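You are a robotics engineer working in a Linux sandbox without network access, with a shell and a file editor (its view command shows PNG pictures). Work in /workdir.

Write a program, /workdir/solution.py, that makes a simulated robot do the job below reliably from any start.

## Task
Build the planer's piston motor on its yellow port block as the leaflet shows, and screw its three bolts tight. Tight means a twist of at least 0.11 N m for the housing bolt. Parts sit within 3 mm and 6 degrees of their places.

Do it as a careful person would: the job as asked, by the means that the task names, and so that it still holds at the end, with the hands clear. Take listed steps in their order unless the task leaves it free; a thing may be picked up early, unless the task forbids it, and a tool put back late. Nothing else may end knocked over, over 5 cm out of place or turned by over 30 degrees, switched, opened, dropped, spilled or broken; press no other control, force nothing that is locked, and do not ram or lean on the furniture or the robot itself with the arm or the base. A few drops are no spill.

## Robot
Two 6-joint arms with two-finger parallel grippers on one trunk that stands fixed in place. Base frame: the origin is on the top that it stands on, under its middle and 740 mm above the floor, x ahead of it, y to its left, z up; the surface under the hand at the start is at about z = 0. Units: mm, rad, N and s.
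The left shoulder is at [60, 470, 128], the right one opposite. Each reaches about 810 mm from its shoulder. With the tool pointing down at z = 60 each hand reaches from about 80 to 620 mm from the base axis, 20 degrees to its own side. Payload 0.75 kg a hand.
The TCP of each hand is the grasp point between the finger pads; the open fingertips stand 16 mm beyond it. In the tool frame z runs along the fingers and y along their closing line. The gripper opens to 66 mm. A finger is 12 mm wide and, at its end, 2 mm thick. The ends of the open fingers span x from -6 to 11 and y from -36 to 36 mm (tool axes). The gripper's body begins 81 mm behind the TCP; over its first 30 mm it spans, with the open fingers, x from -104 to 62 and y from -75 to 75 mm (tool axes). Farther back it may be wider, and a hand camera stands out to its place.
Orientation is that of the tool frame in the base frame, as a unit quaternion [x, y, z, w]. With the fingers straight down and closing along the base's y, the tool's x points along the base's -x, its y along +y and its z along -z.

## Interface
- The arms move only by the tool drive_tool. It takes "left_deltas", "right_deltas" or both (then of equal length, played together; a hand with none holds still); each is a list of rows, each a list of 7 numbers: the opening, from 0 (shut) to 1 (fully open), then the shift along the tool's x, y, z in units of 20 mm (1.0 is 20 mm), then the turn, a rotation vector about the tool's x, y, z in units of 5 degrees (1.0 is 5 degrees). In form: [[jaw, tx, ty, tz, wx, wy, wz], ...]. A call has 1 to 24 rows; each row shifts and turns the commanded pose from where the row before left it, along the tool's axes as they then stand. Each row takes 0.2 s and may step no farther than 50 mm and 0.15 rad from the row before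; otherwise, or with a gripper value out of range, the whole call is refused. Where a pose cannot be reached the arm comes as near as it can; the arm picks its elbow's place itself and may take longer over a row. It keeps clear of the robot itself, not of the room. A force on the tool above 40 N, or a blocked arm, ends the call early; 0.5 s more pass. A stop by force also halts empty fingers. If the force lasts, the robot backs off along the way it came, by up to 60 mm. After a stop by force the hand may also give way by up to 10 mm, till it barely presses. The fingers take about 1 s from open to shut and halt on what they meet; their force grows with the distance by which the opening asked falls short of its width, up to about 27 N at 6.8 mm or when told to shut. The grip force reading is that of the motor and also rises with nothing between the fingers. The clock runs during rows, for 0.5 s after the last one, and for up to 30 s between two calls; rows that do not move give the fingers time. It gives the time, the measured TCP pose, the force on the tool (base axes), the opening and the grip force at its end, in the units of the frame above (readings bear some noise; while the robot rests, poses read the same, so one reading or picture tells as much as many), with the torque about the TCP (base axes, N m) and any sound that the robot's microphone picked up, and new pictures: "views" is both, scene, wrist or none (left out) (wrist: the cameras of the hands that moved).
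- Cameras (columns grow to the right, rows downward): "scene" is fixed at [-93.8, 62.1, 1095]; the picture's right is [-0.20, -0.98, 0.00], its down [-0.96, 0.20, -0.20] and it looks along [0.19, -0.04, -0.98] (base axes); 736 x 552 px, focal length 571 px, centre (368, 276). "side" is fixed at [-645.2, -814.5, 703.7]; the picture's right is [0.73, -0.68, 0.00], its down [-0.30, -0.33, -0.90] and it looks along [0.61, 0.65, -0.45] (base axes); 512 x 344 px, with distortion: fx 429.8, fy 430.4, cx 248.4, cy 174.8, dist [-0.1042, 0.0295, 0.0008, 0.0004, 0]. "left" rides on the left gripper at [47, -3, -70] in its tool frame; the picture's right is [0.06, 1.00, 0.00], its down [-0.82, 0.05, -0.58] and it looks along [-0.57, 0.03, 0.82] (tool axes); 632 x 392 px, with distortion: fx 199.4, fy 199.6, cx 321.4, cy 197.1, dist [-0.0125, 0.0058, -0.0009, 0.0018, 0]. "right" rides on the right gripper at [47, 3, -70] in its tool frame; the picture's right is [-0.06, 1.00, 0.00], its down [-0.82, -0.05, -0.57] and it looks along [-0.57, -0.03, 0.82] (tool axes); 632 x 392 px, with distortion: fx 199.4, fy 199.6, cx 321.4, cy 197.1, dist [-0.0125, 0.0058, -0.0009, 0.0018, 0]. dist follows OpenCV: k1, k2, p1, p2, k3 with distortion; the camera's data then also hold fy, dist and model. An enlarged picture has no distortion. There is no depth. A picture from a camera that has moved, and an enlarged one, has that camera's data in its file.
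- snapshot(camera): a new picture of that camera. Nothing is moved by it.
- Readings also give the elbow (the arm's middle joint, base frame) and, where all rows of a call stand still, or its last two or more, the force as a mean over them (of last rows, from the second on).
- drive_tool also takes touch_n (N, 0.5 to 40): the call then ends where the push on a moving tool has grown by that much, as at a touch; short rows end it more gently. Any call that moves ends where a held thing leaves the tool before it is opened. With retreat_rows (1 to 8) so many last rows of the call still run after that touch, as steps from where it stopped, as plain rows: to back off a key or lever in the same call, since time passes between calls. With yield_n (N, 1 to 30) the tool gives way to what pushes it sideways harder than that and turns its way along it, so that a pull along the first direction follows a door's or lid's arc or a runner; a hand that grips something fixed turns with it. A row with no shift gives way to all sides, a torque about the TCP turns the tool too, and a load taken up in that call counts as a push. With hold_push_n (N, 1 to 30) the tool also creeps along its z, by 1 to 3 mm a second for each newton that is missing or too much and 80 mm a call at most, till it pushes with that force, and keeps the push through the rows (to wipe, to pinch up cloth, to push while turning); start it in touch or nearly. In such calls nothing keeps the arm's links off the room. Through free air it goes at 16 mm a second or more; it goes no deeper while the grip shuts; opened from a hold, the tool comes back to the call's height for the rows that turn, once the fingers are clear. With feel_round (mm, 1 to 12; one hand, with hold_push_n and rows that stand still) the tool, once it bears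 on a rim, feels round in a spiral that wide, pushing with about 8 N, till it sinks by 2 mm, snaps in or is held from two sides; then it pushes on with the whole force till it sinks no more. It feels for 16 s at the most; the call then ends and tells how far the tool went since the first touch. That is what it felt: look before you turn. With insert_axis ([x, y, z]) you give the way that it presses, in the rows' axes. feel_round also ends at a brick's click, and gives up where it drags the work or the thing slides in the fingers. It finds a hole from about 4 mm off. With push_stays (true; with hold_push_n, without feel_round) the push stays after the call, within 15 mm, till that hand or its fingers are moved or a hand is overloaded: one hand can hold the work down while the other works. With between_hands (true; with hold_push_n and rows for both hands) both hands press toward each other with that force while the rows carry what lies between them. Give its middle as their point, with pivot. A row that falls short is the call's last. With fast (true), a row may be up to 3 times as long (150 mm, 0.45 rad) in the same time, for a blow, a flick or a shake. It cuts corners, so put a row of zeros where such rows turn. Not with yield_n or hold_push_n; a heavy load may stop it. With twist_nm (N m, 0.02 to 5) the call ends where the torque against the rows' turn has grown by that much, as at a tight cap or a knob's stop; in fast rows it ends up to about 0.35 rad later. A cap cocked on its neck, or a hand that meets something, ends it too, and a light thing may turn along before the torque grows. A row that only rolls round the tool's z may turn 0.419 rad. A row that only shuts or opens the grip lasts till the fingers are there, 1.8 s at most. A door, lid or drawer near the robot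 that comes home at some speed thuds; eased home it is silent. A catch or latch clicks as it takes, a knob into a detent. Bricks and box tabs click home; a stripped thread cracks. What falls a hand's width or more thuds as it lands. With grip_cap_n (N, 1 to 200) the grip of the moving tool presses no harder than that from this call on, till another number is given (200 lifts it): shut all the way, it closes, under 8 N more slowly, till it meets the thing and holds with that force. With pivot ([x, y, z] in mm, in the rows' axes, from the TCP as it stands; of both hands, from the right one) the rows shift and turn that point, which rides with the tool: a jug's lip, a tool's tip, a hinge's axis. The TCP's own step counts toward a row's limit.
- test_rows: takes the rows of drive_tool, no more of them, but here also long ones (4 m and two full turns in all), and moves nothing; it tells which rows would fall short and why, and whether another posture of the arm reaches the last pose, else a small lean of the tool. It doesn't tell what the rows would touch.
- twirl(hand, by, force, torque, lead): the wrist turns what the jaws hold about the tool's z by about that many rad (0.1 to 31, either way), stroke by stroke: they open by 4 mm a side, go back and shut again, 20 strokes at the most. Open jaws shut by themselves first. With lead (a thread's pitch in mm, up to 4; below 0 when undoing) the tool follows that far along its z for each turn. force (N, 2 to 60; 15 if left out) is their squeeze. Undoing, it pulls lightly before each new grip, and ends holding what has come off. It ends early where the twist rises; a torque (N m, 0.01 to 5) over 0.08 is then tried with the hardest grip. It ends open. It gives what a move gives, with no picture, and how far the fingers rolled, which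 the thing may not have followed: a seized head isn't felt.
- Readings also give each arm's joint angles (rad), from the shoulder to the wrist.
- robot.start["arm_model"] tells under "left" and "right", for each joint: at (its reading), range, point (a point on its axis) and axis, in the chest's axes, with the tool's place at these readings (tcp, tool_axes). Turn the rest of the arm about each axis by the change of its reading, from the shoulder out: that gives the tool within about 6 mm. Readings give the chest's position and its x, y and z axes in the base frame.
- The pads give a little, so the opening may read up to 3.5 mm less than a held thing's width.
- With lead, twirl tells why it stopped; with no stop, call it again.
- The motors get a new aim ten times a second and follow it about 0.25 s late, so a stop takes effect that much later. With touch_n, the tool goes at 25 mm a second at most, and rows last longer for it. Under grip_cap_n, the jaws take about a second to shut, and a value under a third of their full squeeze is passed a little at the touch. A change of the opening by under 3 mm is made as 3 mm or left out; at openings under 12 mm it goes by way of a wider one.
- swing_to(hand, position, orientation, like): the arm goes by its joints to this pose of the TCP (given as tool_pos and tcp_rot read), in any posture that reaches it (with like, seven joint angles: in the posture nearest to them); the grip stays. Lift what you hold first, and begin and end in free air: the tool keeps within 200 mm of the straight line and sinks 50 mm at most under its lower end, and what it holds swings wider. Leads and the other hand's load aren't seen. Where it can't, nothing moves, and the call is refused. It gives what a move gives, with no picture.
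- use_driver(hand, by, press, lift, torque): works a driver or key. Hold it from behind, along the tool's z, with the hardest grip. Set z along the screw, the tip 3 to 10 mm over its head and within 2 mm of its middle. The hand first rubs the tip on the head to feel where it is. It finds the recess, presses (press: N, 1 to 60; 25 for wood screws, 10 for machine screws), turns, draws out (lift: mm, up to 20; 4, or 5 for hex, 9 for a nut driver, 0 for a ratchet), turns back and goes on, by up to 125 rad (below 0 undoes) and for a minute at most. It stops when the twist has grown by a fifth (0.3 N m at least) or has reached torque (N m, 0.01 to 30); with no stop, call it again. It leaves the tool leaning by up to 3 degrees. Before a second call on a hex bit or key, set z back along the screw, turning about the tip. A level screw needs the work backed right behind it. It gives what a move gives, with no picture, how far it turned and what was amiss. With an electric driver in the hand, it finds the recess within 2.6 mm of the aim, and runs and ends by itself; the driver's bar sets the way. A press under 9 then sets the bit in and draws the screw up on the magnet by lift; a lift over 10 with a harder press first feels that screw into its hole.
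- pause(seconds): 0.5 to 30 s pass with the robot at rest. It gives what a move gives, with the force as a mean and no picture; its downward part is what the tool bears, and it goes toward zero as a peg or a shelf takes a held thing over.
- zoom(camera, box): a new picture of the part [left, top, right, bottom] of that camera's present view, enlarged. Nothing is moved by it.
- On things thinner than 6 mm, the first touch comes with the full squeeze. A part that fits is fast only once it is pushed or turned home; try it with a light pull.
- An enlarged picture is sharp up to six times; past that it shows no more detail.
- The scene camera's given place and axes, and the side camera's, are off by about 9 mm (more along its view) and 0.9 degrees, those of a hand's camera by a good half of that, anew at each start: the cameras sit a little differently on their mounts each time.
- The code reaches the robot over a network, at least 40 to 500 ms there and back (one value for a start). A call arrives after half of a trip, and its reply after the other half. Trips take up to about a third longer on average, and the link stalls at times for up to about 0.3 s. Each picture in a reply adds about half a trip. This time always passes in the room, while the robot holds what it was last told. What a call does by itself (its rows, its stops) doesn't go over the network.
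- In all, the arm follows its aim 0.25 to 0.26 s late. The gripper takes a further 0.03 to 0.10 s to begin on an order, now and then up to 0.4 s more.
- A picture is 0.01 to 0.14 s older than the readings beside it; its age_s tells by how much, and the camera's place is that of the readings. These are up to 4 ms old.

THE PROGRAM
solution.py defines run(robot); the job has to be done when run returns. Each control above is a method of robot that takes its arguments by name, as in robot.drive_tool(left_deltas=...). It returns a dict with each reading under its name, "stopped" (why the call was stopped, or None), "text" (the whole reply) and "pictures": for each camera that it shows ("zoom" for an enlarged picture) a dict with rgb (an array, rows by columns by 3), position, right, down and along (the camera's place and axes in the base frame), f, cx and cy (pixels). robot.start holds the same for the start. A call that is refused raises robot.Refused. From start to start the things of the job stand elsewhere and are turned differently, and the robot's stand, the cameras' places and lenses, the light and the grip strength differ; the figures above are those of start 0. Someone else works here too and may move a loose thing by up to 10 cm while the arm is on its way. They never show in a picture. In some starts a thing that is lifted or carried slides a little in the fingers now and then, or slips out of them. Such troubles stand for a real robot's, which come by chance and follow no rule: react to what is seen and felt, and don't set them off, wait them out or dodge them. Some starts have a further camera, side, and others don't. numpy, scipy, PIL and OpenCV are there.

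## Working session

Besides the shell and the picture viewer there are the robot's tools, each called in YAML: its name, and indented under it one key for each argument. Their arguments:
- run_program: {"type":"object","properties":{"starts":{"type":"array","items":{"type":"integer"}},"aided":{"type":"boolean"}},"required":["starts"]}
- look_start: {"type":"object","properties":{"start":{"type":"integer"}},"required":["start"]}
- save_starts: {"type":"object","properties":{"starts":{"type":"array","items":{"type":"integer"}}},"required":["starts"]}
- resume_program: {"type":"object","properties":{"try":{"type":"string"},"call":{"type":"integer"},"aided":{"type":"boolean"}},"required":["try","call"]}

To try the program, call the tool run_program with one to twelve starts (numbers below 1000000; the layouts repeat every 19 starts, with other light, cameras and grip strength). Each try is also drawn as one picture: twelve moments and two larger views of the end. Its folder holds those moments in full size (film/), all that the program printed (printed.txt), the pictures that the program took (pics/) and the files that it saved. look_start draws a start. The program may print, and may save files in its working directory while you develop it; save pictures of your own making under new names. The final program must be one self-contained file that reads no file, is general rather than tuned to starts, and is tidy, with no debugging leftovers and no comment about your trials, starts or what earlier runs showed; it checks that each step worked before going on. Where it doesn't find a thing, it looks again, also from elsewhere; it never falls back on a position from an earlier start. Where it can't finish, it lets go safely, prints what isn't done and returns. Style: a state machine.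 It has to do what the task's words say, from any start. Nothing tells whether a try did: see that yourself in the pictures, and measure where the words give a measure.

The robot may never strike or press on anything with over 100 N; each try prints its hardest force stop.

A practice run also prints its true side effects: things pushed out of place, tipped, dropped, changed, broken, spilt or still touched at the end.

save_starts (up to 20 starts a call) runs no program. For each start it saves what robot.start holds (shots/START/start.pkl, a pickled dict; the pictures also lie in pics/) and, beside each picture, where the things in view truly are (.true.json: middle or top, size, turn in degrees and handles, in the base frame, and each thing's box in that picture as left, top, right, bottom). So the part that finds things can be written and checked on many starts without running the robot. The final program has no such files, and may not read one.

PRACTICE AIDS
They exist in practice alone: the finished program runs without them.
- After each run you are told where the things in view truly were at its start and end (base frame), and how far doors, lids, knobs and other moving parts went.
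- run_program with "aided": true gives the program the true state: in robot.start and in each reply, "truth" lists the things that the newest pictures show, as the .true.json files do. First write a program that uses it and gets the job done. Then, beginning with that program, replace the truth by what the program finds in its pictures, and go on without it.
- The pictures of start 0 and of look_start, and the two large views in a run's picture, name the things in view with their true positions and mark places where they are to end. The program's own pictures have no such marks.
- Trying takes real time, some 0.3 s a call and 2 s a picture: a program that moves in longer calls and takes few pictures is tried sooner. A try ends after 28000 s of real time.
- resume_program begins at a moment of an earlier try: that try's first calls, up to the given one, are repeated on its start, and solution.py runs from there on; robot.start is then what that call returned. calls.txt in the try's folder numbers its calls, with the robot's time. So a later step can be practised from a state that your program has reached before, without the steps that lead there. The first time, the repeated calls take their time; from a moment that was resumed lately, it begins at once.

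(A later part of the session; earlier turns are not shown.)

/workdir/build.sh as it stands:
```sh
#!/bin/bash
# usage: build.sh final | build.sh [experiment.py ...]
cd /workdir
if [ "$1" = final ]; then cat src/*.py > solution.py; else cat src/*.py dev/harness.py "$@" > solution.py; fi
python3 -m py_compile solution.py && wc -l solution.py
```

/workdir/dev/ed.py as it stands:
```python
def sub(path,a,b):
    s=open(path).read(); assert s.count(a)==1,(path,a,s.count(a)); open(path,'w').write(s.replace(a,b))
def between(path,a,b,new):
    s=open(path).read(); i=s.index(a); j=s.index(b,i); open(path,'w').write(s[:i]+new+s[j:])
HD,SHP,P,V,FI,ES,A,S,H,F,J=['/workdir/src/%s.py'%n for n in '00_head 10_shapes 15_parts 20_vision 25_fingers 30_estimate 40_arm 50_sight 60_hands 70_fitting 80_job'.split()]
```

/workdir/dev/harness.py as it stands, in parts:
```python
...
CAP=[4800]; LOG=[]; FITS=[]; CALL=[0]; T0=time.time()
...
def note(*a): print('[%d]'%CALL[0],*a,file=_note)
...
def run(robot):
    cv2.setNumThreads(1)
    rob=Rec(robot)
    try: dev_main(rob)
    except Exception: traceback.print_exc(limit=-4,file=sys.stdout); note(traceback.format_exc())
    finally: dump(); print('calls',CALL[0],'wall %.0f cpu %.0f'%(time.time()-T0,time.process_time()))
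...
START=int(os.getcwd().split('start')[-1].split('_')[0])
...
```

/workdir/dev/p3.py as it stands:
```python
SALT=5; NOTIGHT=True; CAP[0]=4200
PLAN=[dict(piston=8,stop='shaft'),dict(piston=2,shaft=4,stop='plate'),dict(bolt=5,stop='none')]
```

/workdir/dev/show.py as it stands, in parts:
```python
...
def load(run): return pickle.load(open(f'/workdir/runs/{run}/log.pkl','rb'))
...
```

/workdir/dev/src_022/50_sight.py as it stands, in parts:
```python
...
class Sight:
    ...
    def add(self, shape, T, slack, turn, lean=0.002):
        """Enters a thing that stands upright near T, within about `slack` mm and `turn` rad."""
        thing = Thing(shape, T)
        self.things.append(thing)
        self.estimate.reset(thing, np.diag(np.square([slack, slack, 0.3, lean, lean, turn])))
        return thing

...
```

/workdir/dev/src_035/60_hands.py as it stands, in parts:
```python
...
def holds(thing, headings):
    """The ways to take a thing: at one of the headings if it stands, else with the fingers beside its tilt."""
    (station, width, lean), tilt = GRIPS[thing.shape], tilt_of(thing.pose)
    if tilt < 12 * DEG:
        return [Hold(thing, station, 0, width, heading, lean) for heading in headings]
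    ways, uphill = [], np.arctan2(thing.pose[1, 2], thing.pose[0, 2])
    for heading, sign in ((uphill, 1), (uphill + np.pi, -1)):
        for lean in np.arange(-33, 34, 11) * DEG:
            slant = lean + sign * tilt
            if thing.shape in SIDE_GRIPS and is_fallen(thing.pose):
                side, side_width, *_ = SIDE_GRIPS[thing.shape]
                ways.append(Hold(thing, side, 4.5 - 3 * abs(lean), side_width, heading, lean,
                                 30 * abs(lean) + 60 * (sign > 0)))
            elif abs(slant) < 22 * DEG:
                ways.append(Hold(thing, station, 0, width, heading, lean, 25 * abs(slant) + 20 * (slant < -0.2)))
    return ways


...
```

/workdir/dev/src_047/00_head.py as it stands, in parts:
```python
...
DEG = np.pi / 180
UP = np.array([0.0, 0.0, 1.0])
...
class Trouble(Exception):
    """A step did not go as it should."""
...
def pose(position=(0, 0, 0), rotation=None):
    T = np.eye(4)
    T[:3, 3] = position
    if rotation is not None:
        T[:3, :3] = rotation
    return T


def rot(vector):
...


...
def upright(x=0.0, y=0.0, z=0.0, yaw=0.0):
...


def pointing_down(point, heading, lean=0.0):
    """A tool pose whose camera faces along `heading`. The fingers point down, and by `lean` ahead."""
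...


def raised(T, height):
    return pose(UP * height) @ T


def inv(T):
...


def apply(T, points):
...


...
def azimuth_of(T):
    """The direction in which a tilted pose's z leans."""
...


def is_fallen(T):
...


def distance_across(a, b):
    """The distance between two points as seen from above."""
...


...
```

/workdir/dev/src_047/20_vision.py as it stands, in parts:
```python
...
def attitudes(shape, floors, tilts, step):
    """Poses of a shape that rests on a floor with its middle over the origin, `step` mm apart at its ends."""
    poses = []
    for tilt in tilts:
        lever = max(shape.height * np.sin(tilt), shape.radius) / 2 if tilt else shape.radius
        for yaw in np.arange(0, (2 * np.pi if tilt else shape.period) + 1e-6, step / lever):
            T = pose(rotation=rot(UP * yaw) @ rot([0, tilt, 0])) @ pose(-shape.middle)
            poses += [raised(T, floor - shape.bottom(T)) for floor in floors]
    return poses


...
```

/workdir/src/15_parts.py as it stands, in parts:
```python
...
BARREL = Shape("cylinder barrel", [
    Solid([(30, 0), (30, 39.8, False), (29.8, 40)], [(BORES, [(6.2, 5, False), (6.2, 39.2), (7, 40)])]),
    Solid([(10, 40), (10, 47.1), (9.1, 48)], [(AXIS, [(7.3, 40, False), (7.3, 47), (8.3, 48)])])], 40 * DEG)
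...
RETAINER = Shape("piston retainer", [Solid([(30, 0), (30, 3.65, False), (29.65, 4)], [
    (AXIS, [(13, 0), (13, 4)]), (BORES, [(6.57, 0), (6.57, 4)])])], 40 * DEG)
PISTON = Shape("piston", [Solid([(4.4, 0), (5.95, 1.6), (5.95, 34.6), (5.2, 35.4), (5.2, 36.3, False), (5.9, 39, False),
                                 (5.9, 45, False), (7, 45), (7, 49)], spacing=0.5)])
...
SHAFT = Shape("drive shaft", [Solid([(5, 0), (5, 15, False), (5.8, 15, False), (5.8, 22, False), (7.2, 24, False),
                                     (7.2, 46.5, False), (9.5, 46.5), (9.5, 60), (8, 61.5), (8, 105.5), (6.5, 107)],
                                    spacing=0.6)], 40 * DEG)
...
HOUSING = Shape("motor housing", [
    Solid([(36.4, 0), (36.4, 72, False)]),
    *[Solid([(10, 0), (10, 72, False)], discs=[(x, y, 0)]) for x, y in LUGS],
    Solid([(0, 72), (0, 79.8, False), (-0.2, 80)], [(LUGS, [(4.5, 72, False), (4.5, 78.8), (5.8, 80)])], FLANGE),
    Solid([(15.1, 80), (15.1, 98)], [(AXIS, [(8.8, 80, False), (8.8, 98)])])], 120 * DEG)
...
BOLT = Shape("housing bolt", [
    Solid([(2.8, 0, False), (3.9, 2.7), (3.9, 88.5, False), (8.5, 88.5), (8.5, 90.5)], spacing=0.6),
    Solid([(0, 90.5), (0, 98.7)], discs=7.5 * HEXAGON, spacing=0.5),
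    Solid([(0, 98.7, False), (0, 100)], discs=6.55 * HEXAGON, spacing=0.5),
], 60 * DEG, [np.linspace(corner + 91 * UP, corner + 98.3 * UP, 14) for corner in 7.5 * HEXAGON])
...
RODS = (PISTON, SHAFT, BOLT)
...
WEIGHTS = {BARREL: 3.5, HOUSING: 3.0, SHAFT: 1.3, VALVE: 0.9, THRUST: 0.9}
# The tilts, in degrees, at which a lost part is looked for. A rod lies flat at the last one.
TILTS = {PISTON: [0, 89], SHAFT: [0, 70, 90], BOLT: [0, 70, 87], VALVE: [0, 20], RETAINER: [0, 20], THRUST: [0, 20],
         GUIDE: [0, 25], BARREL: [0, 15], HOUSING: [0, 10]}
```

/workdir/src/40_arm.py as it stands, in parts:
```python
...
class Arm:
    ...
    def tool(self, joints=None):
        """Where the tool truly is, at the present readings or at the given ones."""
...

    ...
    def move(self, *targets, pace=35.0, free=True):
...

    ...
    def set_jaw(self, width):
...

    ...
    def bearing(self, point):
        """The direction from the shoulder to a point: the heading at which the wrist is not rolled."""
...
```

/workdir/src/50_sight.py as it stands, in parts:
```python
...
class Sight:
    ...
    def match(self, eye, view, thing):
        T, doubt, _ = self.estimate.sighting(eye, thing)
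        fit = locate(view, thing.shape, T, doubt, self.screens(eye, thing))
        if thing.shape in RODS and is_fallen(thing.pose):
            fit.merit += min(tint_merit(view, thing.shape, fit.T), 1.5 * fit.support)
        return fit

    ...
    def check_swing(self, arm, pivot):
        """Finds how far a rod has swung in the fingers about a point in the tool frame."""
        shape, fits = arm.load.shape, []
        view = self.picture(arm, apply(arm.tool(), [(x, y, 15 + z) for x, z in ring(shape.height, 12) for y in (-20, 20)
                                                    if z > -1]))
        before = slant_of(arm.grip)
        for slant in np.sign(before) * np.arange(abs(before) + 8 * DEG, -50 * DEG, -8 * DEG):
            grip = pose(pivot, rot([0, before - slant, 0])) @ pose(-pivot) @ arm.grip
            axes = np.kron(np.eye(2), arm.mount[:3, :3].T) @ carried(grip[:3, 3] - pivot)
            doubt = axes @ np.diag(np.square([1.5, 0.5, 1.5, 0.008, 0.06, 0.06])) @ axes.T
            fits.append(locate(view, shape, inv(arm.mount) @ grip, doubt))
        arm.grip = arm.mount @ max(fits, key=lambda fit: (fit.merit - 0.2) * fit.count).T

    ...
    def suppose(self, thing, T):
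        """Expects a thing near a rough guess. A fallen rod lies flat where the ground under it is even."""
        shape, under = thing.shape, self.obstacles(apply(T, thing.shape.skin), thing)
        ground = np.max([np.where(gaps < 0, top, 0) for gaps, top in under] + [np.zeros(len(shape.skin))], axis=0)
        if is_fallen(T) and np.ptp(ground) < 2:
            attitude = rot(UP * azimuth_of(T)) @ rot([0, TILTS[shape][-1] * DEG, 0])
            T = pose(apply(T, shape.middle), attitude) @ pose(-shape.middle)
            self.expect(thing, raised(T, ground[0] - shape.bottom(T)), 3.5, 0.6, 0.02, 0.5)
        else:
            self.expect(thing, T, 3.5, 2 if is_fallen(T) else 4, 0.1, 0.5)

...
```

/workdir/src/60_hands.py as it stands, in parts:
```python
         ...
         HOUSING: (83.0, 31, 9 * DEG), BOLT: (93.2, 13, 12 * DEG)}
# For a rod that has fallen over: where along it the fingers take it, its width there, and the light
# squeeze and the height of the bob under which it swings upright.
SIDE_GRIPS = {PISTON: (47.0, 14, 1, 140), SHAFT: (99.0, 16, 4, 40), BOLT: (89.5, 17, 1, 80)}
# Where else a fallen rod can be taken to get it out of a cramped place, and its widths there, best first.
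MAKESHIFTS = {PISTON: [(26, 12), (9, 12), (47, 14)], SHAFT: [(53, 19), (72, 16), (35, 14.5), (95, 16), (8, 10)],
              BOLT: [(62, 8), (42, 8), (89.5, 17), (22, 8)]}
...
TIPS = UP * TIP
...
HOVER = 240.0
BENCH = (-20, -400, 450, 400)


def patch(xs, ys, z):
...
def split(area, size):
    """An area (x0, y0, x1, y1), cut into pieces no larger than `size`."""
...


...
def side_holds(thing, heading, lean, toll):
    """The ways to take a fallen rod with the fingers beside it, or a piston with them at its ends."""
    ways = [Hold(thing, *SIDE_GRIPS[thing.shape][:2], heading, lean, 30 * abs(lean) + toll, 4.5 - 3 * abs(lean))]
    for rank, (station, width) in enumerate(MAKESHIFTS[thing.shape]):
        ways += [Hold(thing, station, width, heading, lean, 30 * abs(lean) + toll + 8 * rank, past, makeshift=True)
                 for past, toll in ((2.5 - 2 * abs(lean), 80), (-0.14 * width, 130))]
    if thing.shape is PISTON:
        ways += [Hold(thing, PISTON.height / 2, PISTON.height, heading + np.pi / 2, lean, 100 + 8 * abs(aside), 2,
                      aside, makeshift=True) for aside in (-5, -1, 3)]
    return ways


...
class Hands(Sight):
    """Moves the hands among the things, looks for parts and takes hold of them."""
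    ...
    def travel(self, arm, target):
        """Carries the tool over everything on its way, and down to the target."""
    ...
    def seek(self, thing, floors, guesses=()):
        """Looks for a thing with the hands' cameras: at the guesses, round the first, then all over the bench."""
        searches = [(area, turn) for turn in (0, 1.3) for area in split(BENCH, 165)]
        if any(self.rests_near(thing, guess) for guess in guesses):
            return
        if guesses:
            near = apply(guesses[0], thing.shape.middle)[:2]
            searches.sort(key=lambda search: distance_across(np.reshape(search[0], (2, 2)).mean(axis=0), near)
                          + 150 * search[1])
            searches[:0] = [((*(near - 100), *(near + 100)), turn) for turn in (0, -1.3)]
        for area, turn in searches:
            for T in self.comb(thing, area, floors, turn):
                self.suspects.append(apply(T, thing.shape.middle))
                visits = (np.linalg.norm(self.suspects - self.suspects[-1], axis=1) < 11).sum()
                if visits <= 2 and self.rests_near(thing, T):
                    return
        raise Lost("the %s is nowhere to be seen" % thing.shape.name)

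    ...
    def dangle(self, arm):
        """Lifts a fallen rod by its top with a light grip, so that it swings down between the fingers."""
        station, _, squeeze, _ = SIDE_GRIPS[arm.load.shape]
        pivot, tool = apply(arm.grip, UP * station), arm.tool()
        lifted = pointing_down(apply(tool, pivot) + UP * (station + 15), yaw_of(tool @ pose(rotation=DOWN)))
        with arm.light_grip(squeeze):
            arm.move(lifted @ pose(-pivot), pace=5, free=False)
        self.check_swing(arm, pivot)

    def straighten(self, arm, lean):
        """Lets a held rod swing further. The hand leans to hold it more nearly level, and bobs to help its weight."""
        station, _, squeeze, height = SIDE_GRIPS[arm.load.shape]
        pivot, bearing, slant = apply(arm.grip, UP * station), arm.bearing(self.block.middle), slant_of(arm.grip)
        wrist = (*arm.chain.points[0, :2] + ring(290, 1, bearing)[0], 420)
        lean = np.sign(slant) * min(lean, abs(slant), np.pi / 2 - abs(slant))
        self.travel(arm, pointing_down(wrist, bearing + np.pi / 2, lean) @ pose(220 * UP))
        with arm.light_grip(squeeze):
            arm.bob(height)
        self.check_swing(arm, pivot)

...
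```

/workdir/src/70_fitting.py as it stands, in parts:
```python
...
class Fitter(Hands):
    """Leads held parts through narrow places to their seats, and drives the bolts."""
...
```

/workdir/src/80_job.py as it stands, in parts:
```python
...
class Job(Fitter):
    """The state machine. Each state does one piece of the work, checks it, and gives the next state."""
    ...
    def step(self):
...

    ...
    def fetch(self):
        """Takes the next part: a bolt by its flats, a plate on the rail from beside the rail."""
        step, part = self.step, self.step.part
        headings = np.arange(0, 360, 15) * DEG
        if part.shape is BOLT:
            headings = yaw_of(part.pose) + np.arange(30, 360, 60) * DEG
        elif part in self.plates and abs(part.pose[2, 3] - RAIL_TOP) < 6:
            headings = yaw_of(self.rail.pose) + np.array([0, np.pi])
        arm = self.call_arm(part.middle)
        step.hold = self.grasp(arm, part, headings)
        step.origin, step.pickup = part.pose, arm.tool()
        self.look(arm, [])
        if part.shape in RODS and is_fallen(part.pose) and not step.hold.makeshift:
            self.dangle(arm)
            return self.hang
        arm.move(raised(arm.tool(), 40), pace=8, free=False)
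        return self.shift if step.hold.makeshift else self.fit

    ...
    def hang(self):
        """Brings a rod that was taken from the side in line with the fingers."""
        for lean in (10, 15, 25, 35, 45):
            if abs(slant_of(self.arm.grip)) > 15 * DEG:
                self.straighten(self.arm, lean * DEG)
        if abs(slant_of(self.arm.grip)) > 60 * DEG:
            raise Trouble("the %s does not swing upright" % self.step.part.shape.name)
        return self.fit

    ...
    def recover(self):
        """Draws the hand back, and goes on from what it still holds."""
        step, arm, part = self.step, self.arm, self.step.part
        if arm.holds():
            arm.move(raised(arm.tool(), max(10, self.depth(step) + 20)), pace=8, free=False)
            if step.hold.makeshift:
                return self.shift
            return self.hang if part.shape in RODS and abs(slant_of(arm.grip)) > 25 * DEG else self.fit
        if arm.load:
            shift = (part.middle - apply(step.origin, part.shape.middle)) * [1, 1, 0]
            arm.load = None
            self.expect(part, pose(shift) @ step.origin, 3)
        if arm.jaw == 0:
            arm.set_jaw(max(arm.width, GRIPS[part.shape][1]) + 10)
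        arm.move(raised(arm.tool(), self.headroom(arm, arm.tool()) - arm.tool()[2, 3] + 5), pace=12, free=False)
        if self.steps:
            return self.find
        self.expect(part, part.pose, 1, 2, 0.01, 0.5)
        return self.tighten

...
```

View /workdir/runs/048_start57/film.png

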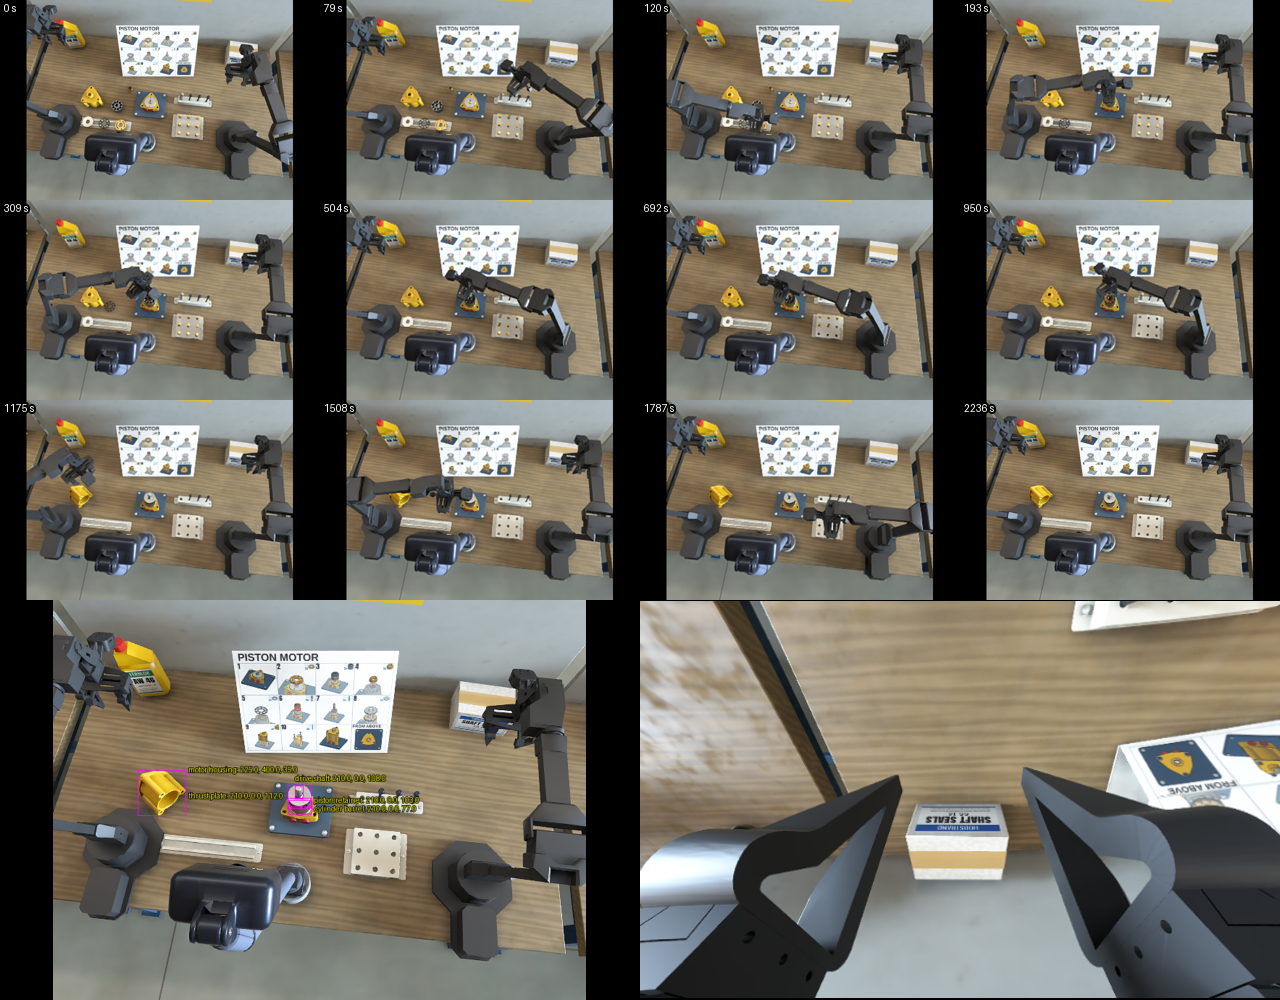

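```bash
cd /workdir; cp -r src dev/src_054; cd dev; cat > e54.py <<'EOF'
from ed import *
sub(P,"""# The tilts, in degrees, at which a lost part is looked for. A rod lies flat at the last one.""",
"""# The tilts, in degrees, at which a lost part is looked for. One that has fallen over lies flat at the last.""")
sub(P,"GUIDE: [0, 25], BARREL: [0, 15], HOUSING: [0, 10]}","GUIDE: [0, 25], BARREL: [0, 15, 90], HOUSING: [0, 10, 87]}")
sub(HD,'''def raised(T, height):''','''def tilted(azimuth, tilt):
    """The attitude whose z leans toward an azimuth, with its x on the upper side."""
    return rot(UP * (azimuth + np.pi)) @ rot([0, -tilt, 0])


def raised(T, height):''')
sub(V,"T = pose(rotation=rot(UP * yaw) @ rot([0, tilt, 0])) @ pose(-shape.middle)","T = pose(rotation=tilted(yaw, tilt)) @ pose(-shape.middle)")
sub(S,'''A fallen rod lies flat where''','''A fallen one lies flat where''')
sub(S,'''        if is_fallen(T) and np.ptp(ground) < 2:
            attitude = rot(UP * azimuth_of(T)) @ rot([0, TILTS[shape][-1] * DEG, 0])
            T = pose(apply(T, shape.middle), attitude) @ pose(-shape.middle)
''','''        if is_fallen(T) and np.ptp(ground) < 2:
            T = pose(apply(T, shape.middle), tilted(azimuth_of(T), TILTS[shape][-1] * DEG)) @ pose(-shape.middle)
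''')
sub(H,"""# For a rod that has fallen over:""","""# For a part that has fallen over:""")
sub(H,"""SIDE_GRIPS = {PISTON: (47.0, 14, 1, 140), SHAFT: (99.0, 16, 4, 40), BOLT: (89.5, 17, 1, 80)}""",
"""SIDE_GRIPS = {PISTON: (47.0, 14, 1, 140), SHAFT: (99.0, 16, 4, 40), BOLT: (89.5, 17, 1, 80),
              HOUSING: (91.0, 31, 7, 30), BARREL: (36.0, 60, 5, 30)}""")
sub(H,'''"""The ways to take a fallen rod with the fingers beside it''','''"""The ways to take a fallen part with the fingers beside it''')
sub(H,"enumerate(MAKESHIFTS[thing.shape])","enumerate(MAKESHIFTS.get(thing.shape, []))")
sub(H,'''            if thing.shape in RODS and is_fallen(thing.pose):
                ways += side_holds(thing, heading, lean, 60 * (sign > 0))
''','''            if thing.shape in SIDE_GRIPS and is_fallen(thing.pose):
                meets_flange = thing.shape is HOUSING and abs(slant) > 69 * DEG
                ways += [] if meets_flange else side_holds(thing, heading, lean, 60 * (sign > 0))
''')
sub(H,'''"""Lifts a fallen rod by its top''','''"""Lifts a fallen part by its top''')
sub(H,'''"""Lets a held rod swing further. The hand leans to hold it more nearly level, and bobs to help its weight."""''','''"""Lets a held part swing further. The hand leans to hold it more nearly level, and bobs to help its weight."""''')
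sub(H,"BENCH = (-20, -400, 450, 400)\n","BENCH = (-20, -400, 450, 400)\nWIDE_BENCH = (-20, -470, 450, 470)\n")
sub(H,"for area in split(BENCH, 165)]","for area in split(WIDE_BENCH, 165)]")
sub(S,'''"""Finds how far a rod has swung''','''"""Finds how far a part has swung''')
sub(J,"if part.shape in RODS and is_fallen(part.pose) and not step.hold.makeshift:","if part.shape in SIDE_GRIPS and is_fallen(part.pose) and not step.hold.makeshift:")
sub(J,"return self.hang if part.shape in RODS and abs","return self.hang if part.shape in SIDE_GRIPS and abs")
sub(J,'''"""Brings a rod that was taken''','''"""Brings a part that was taken''')
EOF
python3 e54.py
cat > top1.py <<'EOF'
# rehearsal: lay the housing (even starts) or the barrel (odd starts) over, then recover
RNG=np.random.default_rng(START*13+SALT); DONE=set(); WHO=HOUSING if START%2==0 else BARREL
_insert=Fitter.insert
def insert(self,step):
    arm=self.arm
    if step.part.shape is WHO and id(step.part) not in DONE:
        DONE.add(id(step.part)); tool=arm.tool(); p=apply(tool,TIPS)
        h=arm.bearing(p)+RNG.choice([-1,1])*RNG.uniform(0.6,1.5)
        if WHO is BARREL: p=p+[RNG.uniform(0,25),RNG.uniform(0,30),0]
        self.travel(arm,pointing_down((*p[:2],p[2]+60),h))
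        T=pointing_down((*p[:2],p[2]+(25 if WHO is HOUSING else 35)),h,-(0.65 if WHO is HOUSING else 0.95))@pose(-TIPS)
        try: arm.move(T)
        except Trouble as e: note('rehearsal',e)
        arm.set_jaw(66); arm.move(raised(arm.tool(),60),free=False); arm.set_jaw(0); note('DROPPED',WHO.name,arm.tool()[:3,3]); raise Trouble('rehearsed drop')
    _insert(self,step)
Fitter.insert=insert
_lg=Hands.let_go
def let_go(self,arm,T):
    if arm.load.shape is PISTON and self.step.troubles==0:
        a=RNG.uniform(9,26)*DEG*RNG.choice([-1,1]); ret=self.plates[1]
        M=ret.pose@upright(yaw=a)@inv(ret.pose); T=M@T; note('FAKED turn %.1f'%(a/DEG))
        for t in self.things:
            if t.shape in(PISTON,BARREL,RETAINER) and not t.holder and distance_across(t.middle,ret.middle)<30: t.place=M@t.place
    _lg(self,arm,T)
Hands.let_go=let_go
def dev_main(rob):
    job=Job(rob); adv=Job.advance; rec=Job.recover
    if WHO is HOUSING: job.steps=[s for s in job.steps if s.part.shape is HOUSING]
    else: job.steps=job.steps[:8]
    def a(self):
        r=adv(self); return r if self.steps else self.finish
    a.__name__='advance'; Job.advance=a
    def r(self):
        return None if self.step.troubles>=4 else rec(self)
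    r.__name__='recover'; Job.recover=r
    CAP[0]=LIMIT
    job.run(job.survey)
EOF
cd ..; echo "SALT=1; LIMIT=1150" > dev/p3.py; ./build.sh dev/p3.py dev/top1.py; awk 'length>120' src/*.py
```

```text
2289 solution.py
```

run_program:
  starts: [0,2,4,6,12,1,7,9]

```text
start 0: the program ran to its end; ended at 241 s after 106 calls; force stops 0; side effects: motor housing is still touched; picture: runs/055_start0/film.png
truly, at the start (base frame, mm): valve plate middle [75.0, 145.0, 16.0], turned -70.0 degrees; cylinder barrel middle [175.0, 179.0, 24.0], turned -86.0 degrees; ball guide middle [295.0, 129.0, 7.0], turned -108.0 degrees; piston retainer middle [75.0, 235.0, 15.0], turned -90.0 degrees; motor piston middle [59.0, -169.0, 29.0], turned -90.0 degrees; motor piston middle [59.0, -215.0, 29.0], turned -90.0 degrees; motor piston middle [59.0, -261.0, 29.0], turned -90.0 degrees; motor piston middle [105.0, -169.0, 29.0], turned -90.0 degrees; motor piston middle [105.0, -215.0, 29.0], turned -90.0 degrees; motor piston middle [105.0, -261.0, 29.0], turned -90.0 degrees; motor piston middle [151.0, -169.0, 29.0], turned -90.0 degrees; motor piston middle [151.0, -215.0, 29.0], turned -90.0 degrees; motor piston middle [151.0, -261.0, 29.0], turned -90.0 degrees; drive shaft middle [250.0, -166.0, 58.0], turned -90.0 degrees; thrust plate middle [75.0, 325.0, 16.0], turned -90.0 degrees; motor housing middle [210.0, 320.0, 49.0], turned -80.0 degrees
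truly, at the end (base frame, mm): valve plate middle [75.0, 145.0, 16.0], turned -70.0 degrees; cylinder barrel middle [175.0, 179.0, 24.0], turned -86.0 degrees; ball guide middle [295.0, 129.0, 7.0], turned -108.0 degrees; piston retainer middle [75.0, 235.0, 15.0], turned -90.0 degrees; motor piston middle [59.0, -169.0, 29.0], turned -90.0 degrees; motor piston middle [59.0, -215.0, 29.0], turned -90.0 degrees; motor piston middle [59.0, -261.0, 29.0], turned -90.0 degrees; motor piston middle [105.0, -169.0, 29.0], turned -90.0 degrees; motor piston middle [105.0, -215.0, 29.0], turned -90.0 degrees; motor piston middle [105.0, -261.0, 29.0], turned -90.0 degrees; motor piston middle [151.0, -169.0, 29.0], turned -90.0 degrees; motor piston middle [151.0, -215.0, 29.0], turned -90.0 degrees; motor piston middle [151.0, -261.0, 29.0], turned -90.0 degrees; drive shaft middle [250.0, -166.0, 58.0], turned -90.0 degrees; thrust plate middle [75.0, 325.0, 16.0], turned -90.0 degrees; motor housing middle [254.0, 7.0, 179.0], turned 156.0 degrees
Trouble: rehearsed drop
Trouble: the place for the motor housing is not seen
Trouble: the place for the motor housing is not seen
Trouble: the place for the motor housing is not seen
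calls 106 wall 522 cpu 104

start 2: the program ran to its end; ended at 354 s after 173 calls; force stops 0; side effects: none; picture: runs/055_start2/film.png
truly, at the start (base frame, mm): valve plate middle [75.0, 145.0, 16.0], turned -70.0 degrees; cylinder barrel middle [161.0, 146.0, 24.0], turned -96.0 degrees; ball guide middle [236.0, 163.0, 7.0], turned -112.0 degrees; piston retainer middle [75.0, 235.0, 15.0], turned -90.0 degrees; motor piston middle [59.0, -169.0, 29.0], turned -90.0 degrees; motor piston middle [59.0, -215.0, 29.0], turned -90.0 degrees; motor piston middle [59.0, -261.0, 29.0], turned -90.0 degrees; motor piston middle [105.0, -169.0, 29.0], turned -90.0 degrees; motor piston middle [105.0, -215.0, 29.0], turned -90.0 degrees; motor piston middle [105.0, -261.0, 29.0], turned -90.0 degrees; motor piston middle [151.0, -169.0, 29.0], turned -90.0 degrees; motor piston middle [151.0, -215.0, 29.0], turned -90.0 degrees; motor piston middle [151.0, -261.0, 29.0], turned -90.0 degrees; drive shaft middle [250.0, -166.0, 58.0], turned -90.0 degrees; thrust plate middle [75.0, 325.0, 16.0], turned -90.0 degrees; motor housing middle [286.0, 265.0, 49.0], turned -102.0 degrees
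truly, at the end (base frame, mm): valve plate middle [75.0, 145.0, 16.0], turned -70.0 degrees; cylinder barrel middle [161.0, 146.0, 24.0], turned -96.0 degrees; ball guide middle [236.0, 163.0, 7.0], turned -112.0 degrees; piston retainer middle [75.0, 235.0, 15.0], turned -90.0 degrees; motor piston middle [59.0, -169.0, 29.0], turned -90.0 degrees; motor piston middle [59.0, -215.0, 29.0], turned -90.0 degrees; motor piston middle [59.0, -261.0, 29.0], turned -90.0 degrees; motor piston middle [105.0, -169.0, 29.0], turned -90.0 degrees; motor piston middle [105.0, -215.0, 29.0], turned -90.0 degrees; motor piston middle [105.0, -261.0, 29.0], turned -90.0 degrees; motor piston middle [151.0, -169.0, 29.0], turned -90.0 degrees; motor piston middle [151.0, -215.0, 29.0], turned -90.0 degrees; motor piston middle [151.0, -261.0, 29.0], turned -90.0 degrees; drive shaft middle [250.0, -166.0, 58.0], turned -90.0 degrees; thrust plate middle [75.0, 325.0, 16.0], turned -90.0 degrees; motor housing middle [244.0, 383.0, 47.0], turned -143.0 degrees
Trouble: rehearsed drop
Trouble: the hand is held up
Trouble: the hand is held up
Trouble: the hand is held up
calls 173 wall 701 cpu 165

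start 4: the program ran to its end; ended at 471 s after 128 calls; force stops 0; side effects: none; picture: runs/055_start4/film.png
truly, at the start (base frame, mm): valve plate middle [75.0, 145.0, 16.0], turned -70.0 degrees; cylinder barrel middle [165.0, 177.0, 24.0], turned -84.0 degrees; ball guide middle [237.0, 138.0, 7.0], turned -82.0 degrees; piston retainer middle [75.0, 235.0, 15.0], turned -90.0 degrees; motor piston middle [59.0, -169.0, 29.0], turned -90.0 degrees; motor piston middle [59.0, -215.0, 29.0], turned -90.0 degrees; motor piston middle [59.0, -261.0, 29.0], turned -90.0 degrees; motor piston middle [105.0, -169.0, 29.0], turned -90.0 degrees; motor piston middle [105.0, -215.0, 29.0], turned -90.0 degrees; motor piston middle [105.0, -261.0, 29.0], turned -90.0 degrees; motor piston middle [151.0, -169.0, 29.0], turned -90.0 degrees; motor piston middle [151.0, -215.0, 29.0], turned -90.0 degrees; motor piston middle [151.0, -261.0, 29.0], turned -90.0 degrees; drive shaft middle [250.0, -166.0, 58.0], turned -90.0 degrees; thrust plate middle [75.0, 325.0, 16.0], turned -90.0 degrees; motor housing middle [255.0, 313.0, 49.0], turned -98.0 degrees
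truly, at the end (base frame, mm): valve plate middle [75.0, 145.0, 16.0], turned -70.0 degrees; cylinder barrel middle [163.0, 174.0, 24.0], turned -84.0 degrees; ball guide middle [237.0, 138.0, 7.0], turned -82.0 degrees; piston retainer middle [75.0, 235.0, 15.0], turned -90.0 degrees; motor piston middle [59.0, -169.0, 29.0], turned -90.0 degrees; motor piston middle [59.0, -215.0, 29.0], turned -90.0 degrees; motor piston middle [59.0, -261.0, 29.0], turned -90.0 degrees; motor piston middle [105.0, -169.0, 29.0], turned -90.0 degrees; motor piston middle [105.0, -215.0, 29.0], turned -90.0 degrees; motor piston middle [105.0, -261.0, 29.0], turned -90.0 degrees; motor piston middle [151.0, -169.0, 29.0], turned -90.0 degrees; motor piston middle [151.0, -215.0, 29.0], turned -90.0 degrees; motor piston middle [151.0, -261.0, 29.0], turned -90.0 degrees; drive shaft middle [250.0, -166.0, 58.0], turned -90.0 degrees; thrust plate middle [75.0, 325.0, 16.0], turned -90.0 degrees; motor housing middle [190.0, 238.0, 66.0], turned -5.0 degrees
Trouble: rehearsed drop
Traceback (most recent call last):
  File "solution.py", line 1454, in hover
    self.travel(arm, pointing_down((*place, height), heading))
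    ~~~~~~~~~~~^^^^^^^^^^^^^^^^^^^^^^^^^^^^^^^^^^^^^^^^^^^^^^^
  File "solution.py", line 1440, in travel
    arm.settle()
    ~~~~~~~~~~^^
  File "solution.py", line 1032, in settle
    reply = self.robot.swing_to(
  File "solution.py", line 2131, in g
    if time.time()-T0>CAP[0]: raise TimeoutError('dev cap')
                              ^^^^^^^^^^^^^^^^^^^^^^^^^^^^^
TimeoutError: dev cap
calls 129 wall 1164 cpu 549

start 6: the program ran to its end; ended at 460 s after 217 calls; force stops 0; side effects: none; picture: runs/055_start6/film.png
truly, at the start (base frame, mm): valve plate middle [75.0, 145.0, 16.0], turned -70.0 degrees; cylinder barrel middle [185.0, 140.0, 24.0], turned -82.0 degrees; ball guide middle [183.0, 206.0, 7.0], turned -90.0 degrees; piston retainer middle [75.0, 235.0, 15.0], turned -90.0 degrees; motor piston middle [59.0, -169.0, 29.0], turned -90.0 degrees; motor piston middle [59.0, -215.0, 29.0], turned -90.0 degrees; motor piston middle [59.0, -261.0, 29.0], turned -90.0 degrees; motor piston middle [105.0, -169.0, 29.0], turned -90.0 degrees; motor piston middle [105.0, -215.0, 29.0], turned -90.0 degrees; motor piston middle [105.0, -261.0, 29.0], turned -90.0 degrees; motor piston middle [151.0, -169.0, 29.0], turned -90.0 degrees; motor piston middle [151.0, -215.0, 29.0], turned -90.0 degrees; motor piston middle [151.0, -261.0, 29.0], turned -90.0 degrees; drive shaft middle [250.0, -166.0, 58.0], turned -90.0 degrees; thrust plate middle [75.0, 325.0, 16.0], turned -90.0 degrees; motor housing middle [276.0, 256.0, 49.0], turned -86.0 degrees
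truly, at the end (base frame, mm): valve plate middle [75.0, 145.0, 16.0], turned -70.0 degrees; cylinder barrel middle [185.0, 140.0, 24.0], turned -82.0 degrees; ball guide middle [183.0, 206.0, 7.0], turned -90.0 degrees; piston retainer middle [75.0, 235.0, 15.0], turned -90.0 degrees; motor piston middle [59.0, -169.0, 29.0], turned -90.0 degrees; motor piston middle [59.0, -215.0, 29.0], turned -90.0 degrees; motor piston middle [59.0, -261.0, 29.0], turned -90.0 degrees; motor piston middle [105.0, -169.0, 29.0], turned -90.0 degrees; motor piston middle [105.0, -215.0, 29.0], turned -90.0 degrees; motor piston middle [105.0, -261.0, 29.0], turned -90.0 degrees; motor piston middle [151.0, -169.0, 29.0], turned -90.0 degrees; motor piston middle [151.0, -215.0, 29.0], turned -90.0 degrees; motor piston middle [151.0, -261.0, 29.0], turned -90.0 degrees; drive shaft middle [250.0, -166.0, 58.0], turned -90.0 degrees; thrust plate middle [75.0, 325.0, 16.0], turned -90.0 degrees; motor housing middle [206.0, -7.0, 93.0], turned 150.0 degrees
Trouble: rehearsed drop
Bolts not tight: 3
calls 217 wall 760 cpu 161

start 12: the program ran to its end; ended at 402 s after 172 calls; force stops 0; side effects: motor housing is still touched; picture: runs/055_start12/film.png
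truly, at the start (base frame, mm): valve plate middle [75.0, 145.0, 16.0], turned -70.0 degrees; cylinder barrel middle [162.0, 155.0, 24.0], turned -85.0 degrees; ball guide middle [320.0, 139.0, 7.0], turned -119.0 degrees; piston retainer middle [75.0, 235.0, 15.0], turned -90.0 degrees; motor piston middle [59.0, -169.0, 29.0], turned -90.0 degrees; motor piston middle [59.0, -215.0, 29.0], turned -90.0 degrees; motor piston middle [59.0, -261.0, 29.0], turned -90.0 degrees; motor piston middle [105.0, -169.0, 29.0], turned -90.0 degrees; motor piston middle [105.0, -215.0, 29.0], turned -90.0 degrees; motor piston middle [105.0, -261.0, 29.0], turned -90.0 degrees; motor piston middle [151.0, -169.0, 29.0], turned -90.0 degrees; motor piston middle [151.0, -215.0, 29.0], turned -90.0 degrees; motor piston middle [151.0, -261.0, 29.0], turned -90.0 degrees; drive shaft middle [250.0, -166.0, 58.0], turned -90.0 degrees; thrust plate middle [75.0, 325.0, 16.0], turned -90.0 degrees; motor housing middle [283.0, 315.0, 49.0], turned -48.0 degrees
truly, at the end (base frame, mm): valve plate middle [75.0, 145.0, 16.0], turned -70.0 degrees; cylinder barrel middle [162.0, 155.0, 24.0], turned -85.0 degrees; ball guide middle [320.0, 139.0, 7.0], turned -119.0 degrees; piston retainer middle [75.0, 235.0, 15.0], turned -90.0 degrees; motor piston middle [59.0, -169.0, 29.0], turned -90.0 degrees; motor piston middle [59.0, -215.0, 29.0], turned -90.0 degrees; motor piston middle [59.0, -261.0, 29.0], turned -90.0 degrees; motor piston middle [105.0, -169.0, 29.0], turned -90.0 degrees; motor piston middle [105.0, -215.0, 29.0], turned -90.0 degrees; motor piston middle [105.0, -261.0, 29.0], turned -90.0 degrees; motor piston middle [151.0, -169.0, 29.0], turned -90.0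 degrees; motor piston middle [151.0, -215.0, 29.0], turned -90.0 degrees; motor piston middle [151.0, -261.0, 29.0], turned -90.0 degrees; drive shaft middle [250.0, -166.0, 58.0], turned -90.0 degrees; thrust plate middle [75.0, 325.0, 16.0], turned -90.0 degrees; motor housing middle [209.0, -2.0, 168.0], turned 150.0 degrees
Trouble: rehearsed drop
Trouble: stopped in row 19 (left hand): the held thing left the tool; the commanded pose is now the measured one
Trouble: the place for the motor housing is not seen
Trouble: the place for the motor housing is not seen
calls 172 wall 776 cpu 201

start 1: the program ran to its end; ended at 600 s after 325 calls; force stops 0; side effects: none; picture: runs/055_start1/film.png
truly, at the start (base frame, mm): valve plate middle [75.0, 145.0, 16.0], turned -70.0 degrees; cylinder barrel middle [180.0, 167.0, 24.0], turned -102.0 degrees; ball guide middle [262.0, 170.0, 7.0], turned -65.0 degrees; piston retainer middle [75.0, 235.0, 15.0], turned -90.0 degrees; motor piston middle [59.0, -169.0, 29.0], turned -90.0 degrees; motor piston middle [59.0, -215.0, 29.0], turned -90.0 degrees; motor piston middle [59.0, -261.0, 29.0], turned -90.0 degrees; motor piston middle [105.0, -169.0, 29.0], turned -90.0 degrees; motor piston middle [105.0, -215.0, 29.0], turned -90.0 degrees; motor piston middle [105.0, -261.0, 29.0], turned -90.0 degrees; motor piston middle [151.0, -169.0, 29.0], turned -90.0 degrees; motor piston middle [151.0, -215.0, 29.0], turned -90.0 degrees; motor piston middle [151.0, -261.0, 29.0], turned -90.0 degrees; drive shaft middle [250.0, -166.0, 58.0], turned -90.0 degrees; thrust plate middle [75.0, 325.0, 16.0], turned -90.0 degrees; motor housing middle [226.0, 285.0, 49.0], turned -89.0 degrees
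truly, at the end (base frame, mm): cylinder barrel middle [210.0, 0.0, 77.0], turned -130.0 degrees; ball guide middle [210.0, 0.0, 100.0], turned -87.0 degrees; piston retainer middle [210.0, -1.0, 103.0], turned -90.0 degrees; motor piston middle [59.0, -169.0, 29.0], turned -90.0 degrees; motor piston middle [59.0, -215.0, 29.0], turned -90.0 degrees; motor piston middle [59.0, -261.0, 29.0], turned -90.0 degrees; motor piston middle [199.0, 18.0, 85.0], turned -90.0 degrees; motor piston middle [105.0, -215.0, 29.0], turned -90.0 degrees; motor piston middle [105.0, -261.0, 29.0], turned -90.0 degrees; motor piston middle [231.0, 0.0, 85.0], turned -104.0 degrees; motor piston middle [226.0, 13.0, 85.0], turned -73.0 degrees; motor piston middle [214.0, 21.0, 85.0], turned -75.0 degrees; drive shaft middle [250.0, -166.0, 58.0], turned -90.0 degrees; thrust plate middle [75.0, 325.0, 16.0], turned -90.0 degrees; motor housing middle [228.0, 293.0, 49.0], turned -99.0 degrees; housing bolt middle [250.0, -212.0, 54.0], turned -90.0 degrees
Trouble: rehearsed drop
Traceback (most recent call last):
  File "solution.py", line 2289, in dev_main
    job.run(job.survey)
    ~~~~~~~^^^^^^^^^^^^
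  File "solution.py", line 1873, in run
    state = state()
  File "solution.py", line 2193, in g
    try: r=f(self)
           ~^^^^^^
  File "solution.py", line 2018, in check
    if part.shape is PISTON and self.steps[1].part is self.shaft:
                                ~~~~~~~~~~^^^
IndexError: list index out of range
calls 325 wall 1042 cpu 146

start 7: the program ran to its end; ended at 668 s after 351 calls; force stops 0; side effects: motor piston is still touched; picture: runs/055_start7/film.png
truly, at the start (base frame, mm): valve plate middle [75.0, 145.0, 16.0], turned -70.0 degrees; cylinder barrel middle [194.0, 166.0, 24.0], turned -78.0 degrees; ball guide middle [263.0, 166.0, 7.0], turned -84.0 degrees; piston retainer middle [75.0, 235.0, 15.0], turned -90.0 degrees; motor piston middle [59.0, -169.0, 29.0], turned -90.0 degrees; motor piston middle [59.0, -215.0, 29.0], turned -90.0 degrees; motor piston middle [59.0, -261.0, 29.0], turned -90.0 degrees; motor piston middle [105.0, -169.0, 29.0], turned -90.0 degrees; motor piston middle [105.0, -215.0, 29.0], turned -90.0 degrees; motor piston middle [105.0, -261.0, 29.0], turned -90.0 degrees; motor piston middle [151.0, -169.0, 29.0], turned -90.0 degrees; motor piston middle [151.0, -215.0, 29.0], turned -90.0 degrees; motor piston middle [151.0, -261.0, 29.0], turned -90.0 degrees; drive shaft middle [250.0, -166.0, 58.0], turned -90.0 degrees; thrust plate middle [75.0, 325.0, 16.0], turned -90.0 degrees; motor housing middle [314.0, 314.0, 49.0], turned -95.0 degrees
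truly, at the end (base frame, mm): valve plate middle [210.0, 0.0, 51.0], turned -90.0 degrees; cylinder barrel middle [210.0, 0.0, 77.0], turned -131.0 degrees; ball guide middle [210.0, 1.0, 100.0], turned -95.0 degrees; piston retainer middle [210.0, 0.0, 103.0], turned -90.0 degrees; motor piston middle [59.0, -169.0, 29.0], turned -90.0 degrees; motor piston middle [59.0, -215.0, 29.0], turned -90.0 degrees; motor piston middle [59.0, -261.0, 29.0], turned -90.0 degrees; motor piston middle [199.0, 18.0, 94.0], turned -91.0 degrees; motor piston middle [105.0, -215.0, 29.0], turned -90.0 degrees; motor piston middle [105.0, -261.0, 29.0], turned -90.0 degrees; motor piston middle [231.0, 0.0, 85.0], turned -92.0 degrees; motor piston middle [226.0, 14.0, 85.0], turned -92.0 degrees; motor piston middle [214.0, 21.0, 85.0], turned -79.0 degrees; drive shaft middle [250.0, -166.0, 58.0], turned -90.0 degrees; thrust plate middle [75.0, 325.0, 16.0], turned -90.0 degrees; motor housing middle [314.0, 314.0, 49.0], turned -95.0 degrees
Trouble: the cylinder barrel is not where it should be
Trouble: rehearsed drop
Traceback (most recent call last):
  File "solution.py", line 1024, in relax
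    self.drive([self.joints - self.band(self.joints)[0]])
    ~~~~~~~~~~^^^^^^^^^^^^^^^^^^^^^^^^^^^^^^^^^^^^^^^^^^^
  File "solution.py", line 891, in drive
    stop = self.play(self.rows(aims), aims[-1])
  File "solution.py", line 898, in play
    reply = self.robot.drive_tool(**{self.name + "_deltas": rows[first:first + 24]}, **options)
  File "solution.py", line 2131, in g
    if time.time()-T0>CAP[0]: raise TimeoutError('dev cap')
                              ^^^^^^^^^^^^^^^^^^^^^^^^^^^^^
TimeoutError: dev cap
calls 352 wall 1154 cpu 189

start 9: the program ran to its end; ended at 624 s after 312 calls; force stops 0; side effects: none; picture: runs/055_start9/film.png
truly, at the start (base frame, mm): valve plate middle [75.0, 145.0, 16.0], turned -70.0 degrees; cylinder barrel middle [167.0, 145.0, 24.0], turned -99.0 degrees; ball guide middle [278.0, 175.0, 7.0], turned -105.0 degrees; piston retainer middle [75.0, 235.0, 15.0], turned -90.0 degrees; motor piston middle [59.0, -169.0, 29.0], turned -90.0 degrees; motor piston middle [59.0, -215.0, 29.0], turned -90.0 degrees; motor piston middle [59.0, -261.0, 29.0], turned -90.0 degrees; motor piston middle [105.0, -169.0, 29.0], turned -90.0 degrees; motor piston middle [105.0, -215.0, 29.0], turned -90.0 degrees; motor piston middle [105.0, -261.0, 29.0], turned -90.0 degrees; motor piston middle [151.0, -169.0, 29.0], turned -90.0 degrees; motor piston middle [151.0, -215.0, 29.0], turned -90.0 degrees; motor piston middle [151.0, -261.0, 29.0], turned -90.0 degrees; drive shaft middle [250.0, -166.0, 58.0], turned -90.0 degrees; thrust plate middle [75.0, 325.0, 16.0], turned -90.0 degrees; motor housing middle [254.0, 289.0, 49.0], turned -57.0 degrees
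truly, at the end (base frame, mm): cylinder barrel middle [210.0, 0.0, 77.0], turned -171.0 degrees; ball guide middle [210.0, 0.0, 100.0], turned -73.0 degrees; piston retainer middle [210.0, 0.0, 103.0], turned -91.0 degrees; motor piston middle [59.0, -169.0, 29.0], turned -90.0 degrees; motor piston middle [59.0, -215.0, 29.0], turned -90.0 degrees; motor piston middle [59.0, -261.0, 29.0], turned -90.0 degrees; motor piston middle [199.0, 19.0, 85.0], turned -97.0 degrees; motor piston middle [105.0, -215.0, 29.0], turned -90.0 degrees; motor piston middle [105.0, -261.0, 29.0], turned -90.0 degrees; motor piston middle [231.0, 0.0, 85.0], turned -96.0 degrees; motor piston middle [227.0, 14.0, 85.0], turned -96.0 degrees; motor piston middle [214.0, 22.0, 85.0], turned -96.0 degrees; drive shaft middle [250.0, -166.0, 58.0], turned -90.0 degrees; thrust plate middle [75.0, 325.0, 16.0], turned -90.0 degrees; motor housing middle [254.0, 289.0, 49.0], turned -57.0 degrees; housing bolt middle [250.0, -212.0, 54.0], turned -90.0 degrees
Trouble: rehearsed drop
Traceback (most recent call last):
  File "solution.py", line 2289, in dev_main
    job.run(job.survey)
    ~~~~~~~^^^^^^^^^^^^
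  File "solution.py", line 1873, in run
    state = state()
  File "solution.py", line 2193, in g
    try: r=f(self)
           ~^^^^^^
  File "solution.py", line 2018, in check
    if part.shape is PISTON and self.steps[1].part is self.shaft:
                                ~~~~~~~~~~^^^
IndexError: list index out of range
calls 312 wall 1034 cpu 142
```

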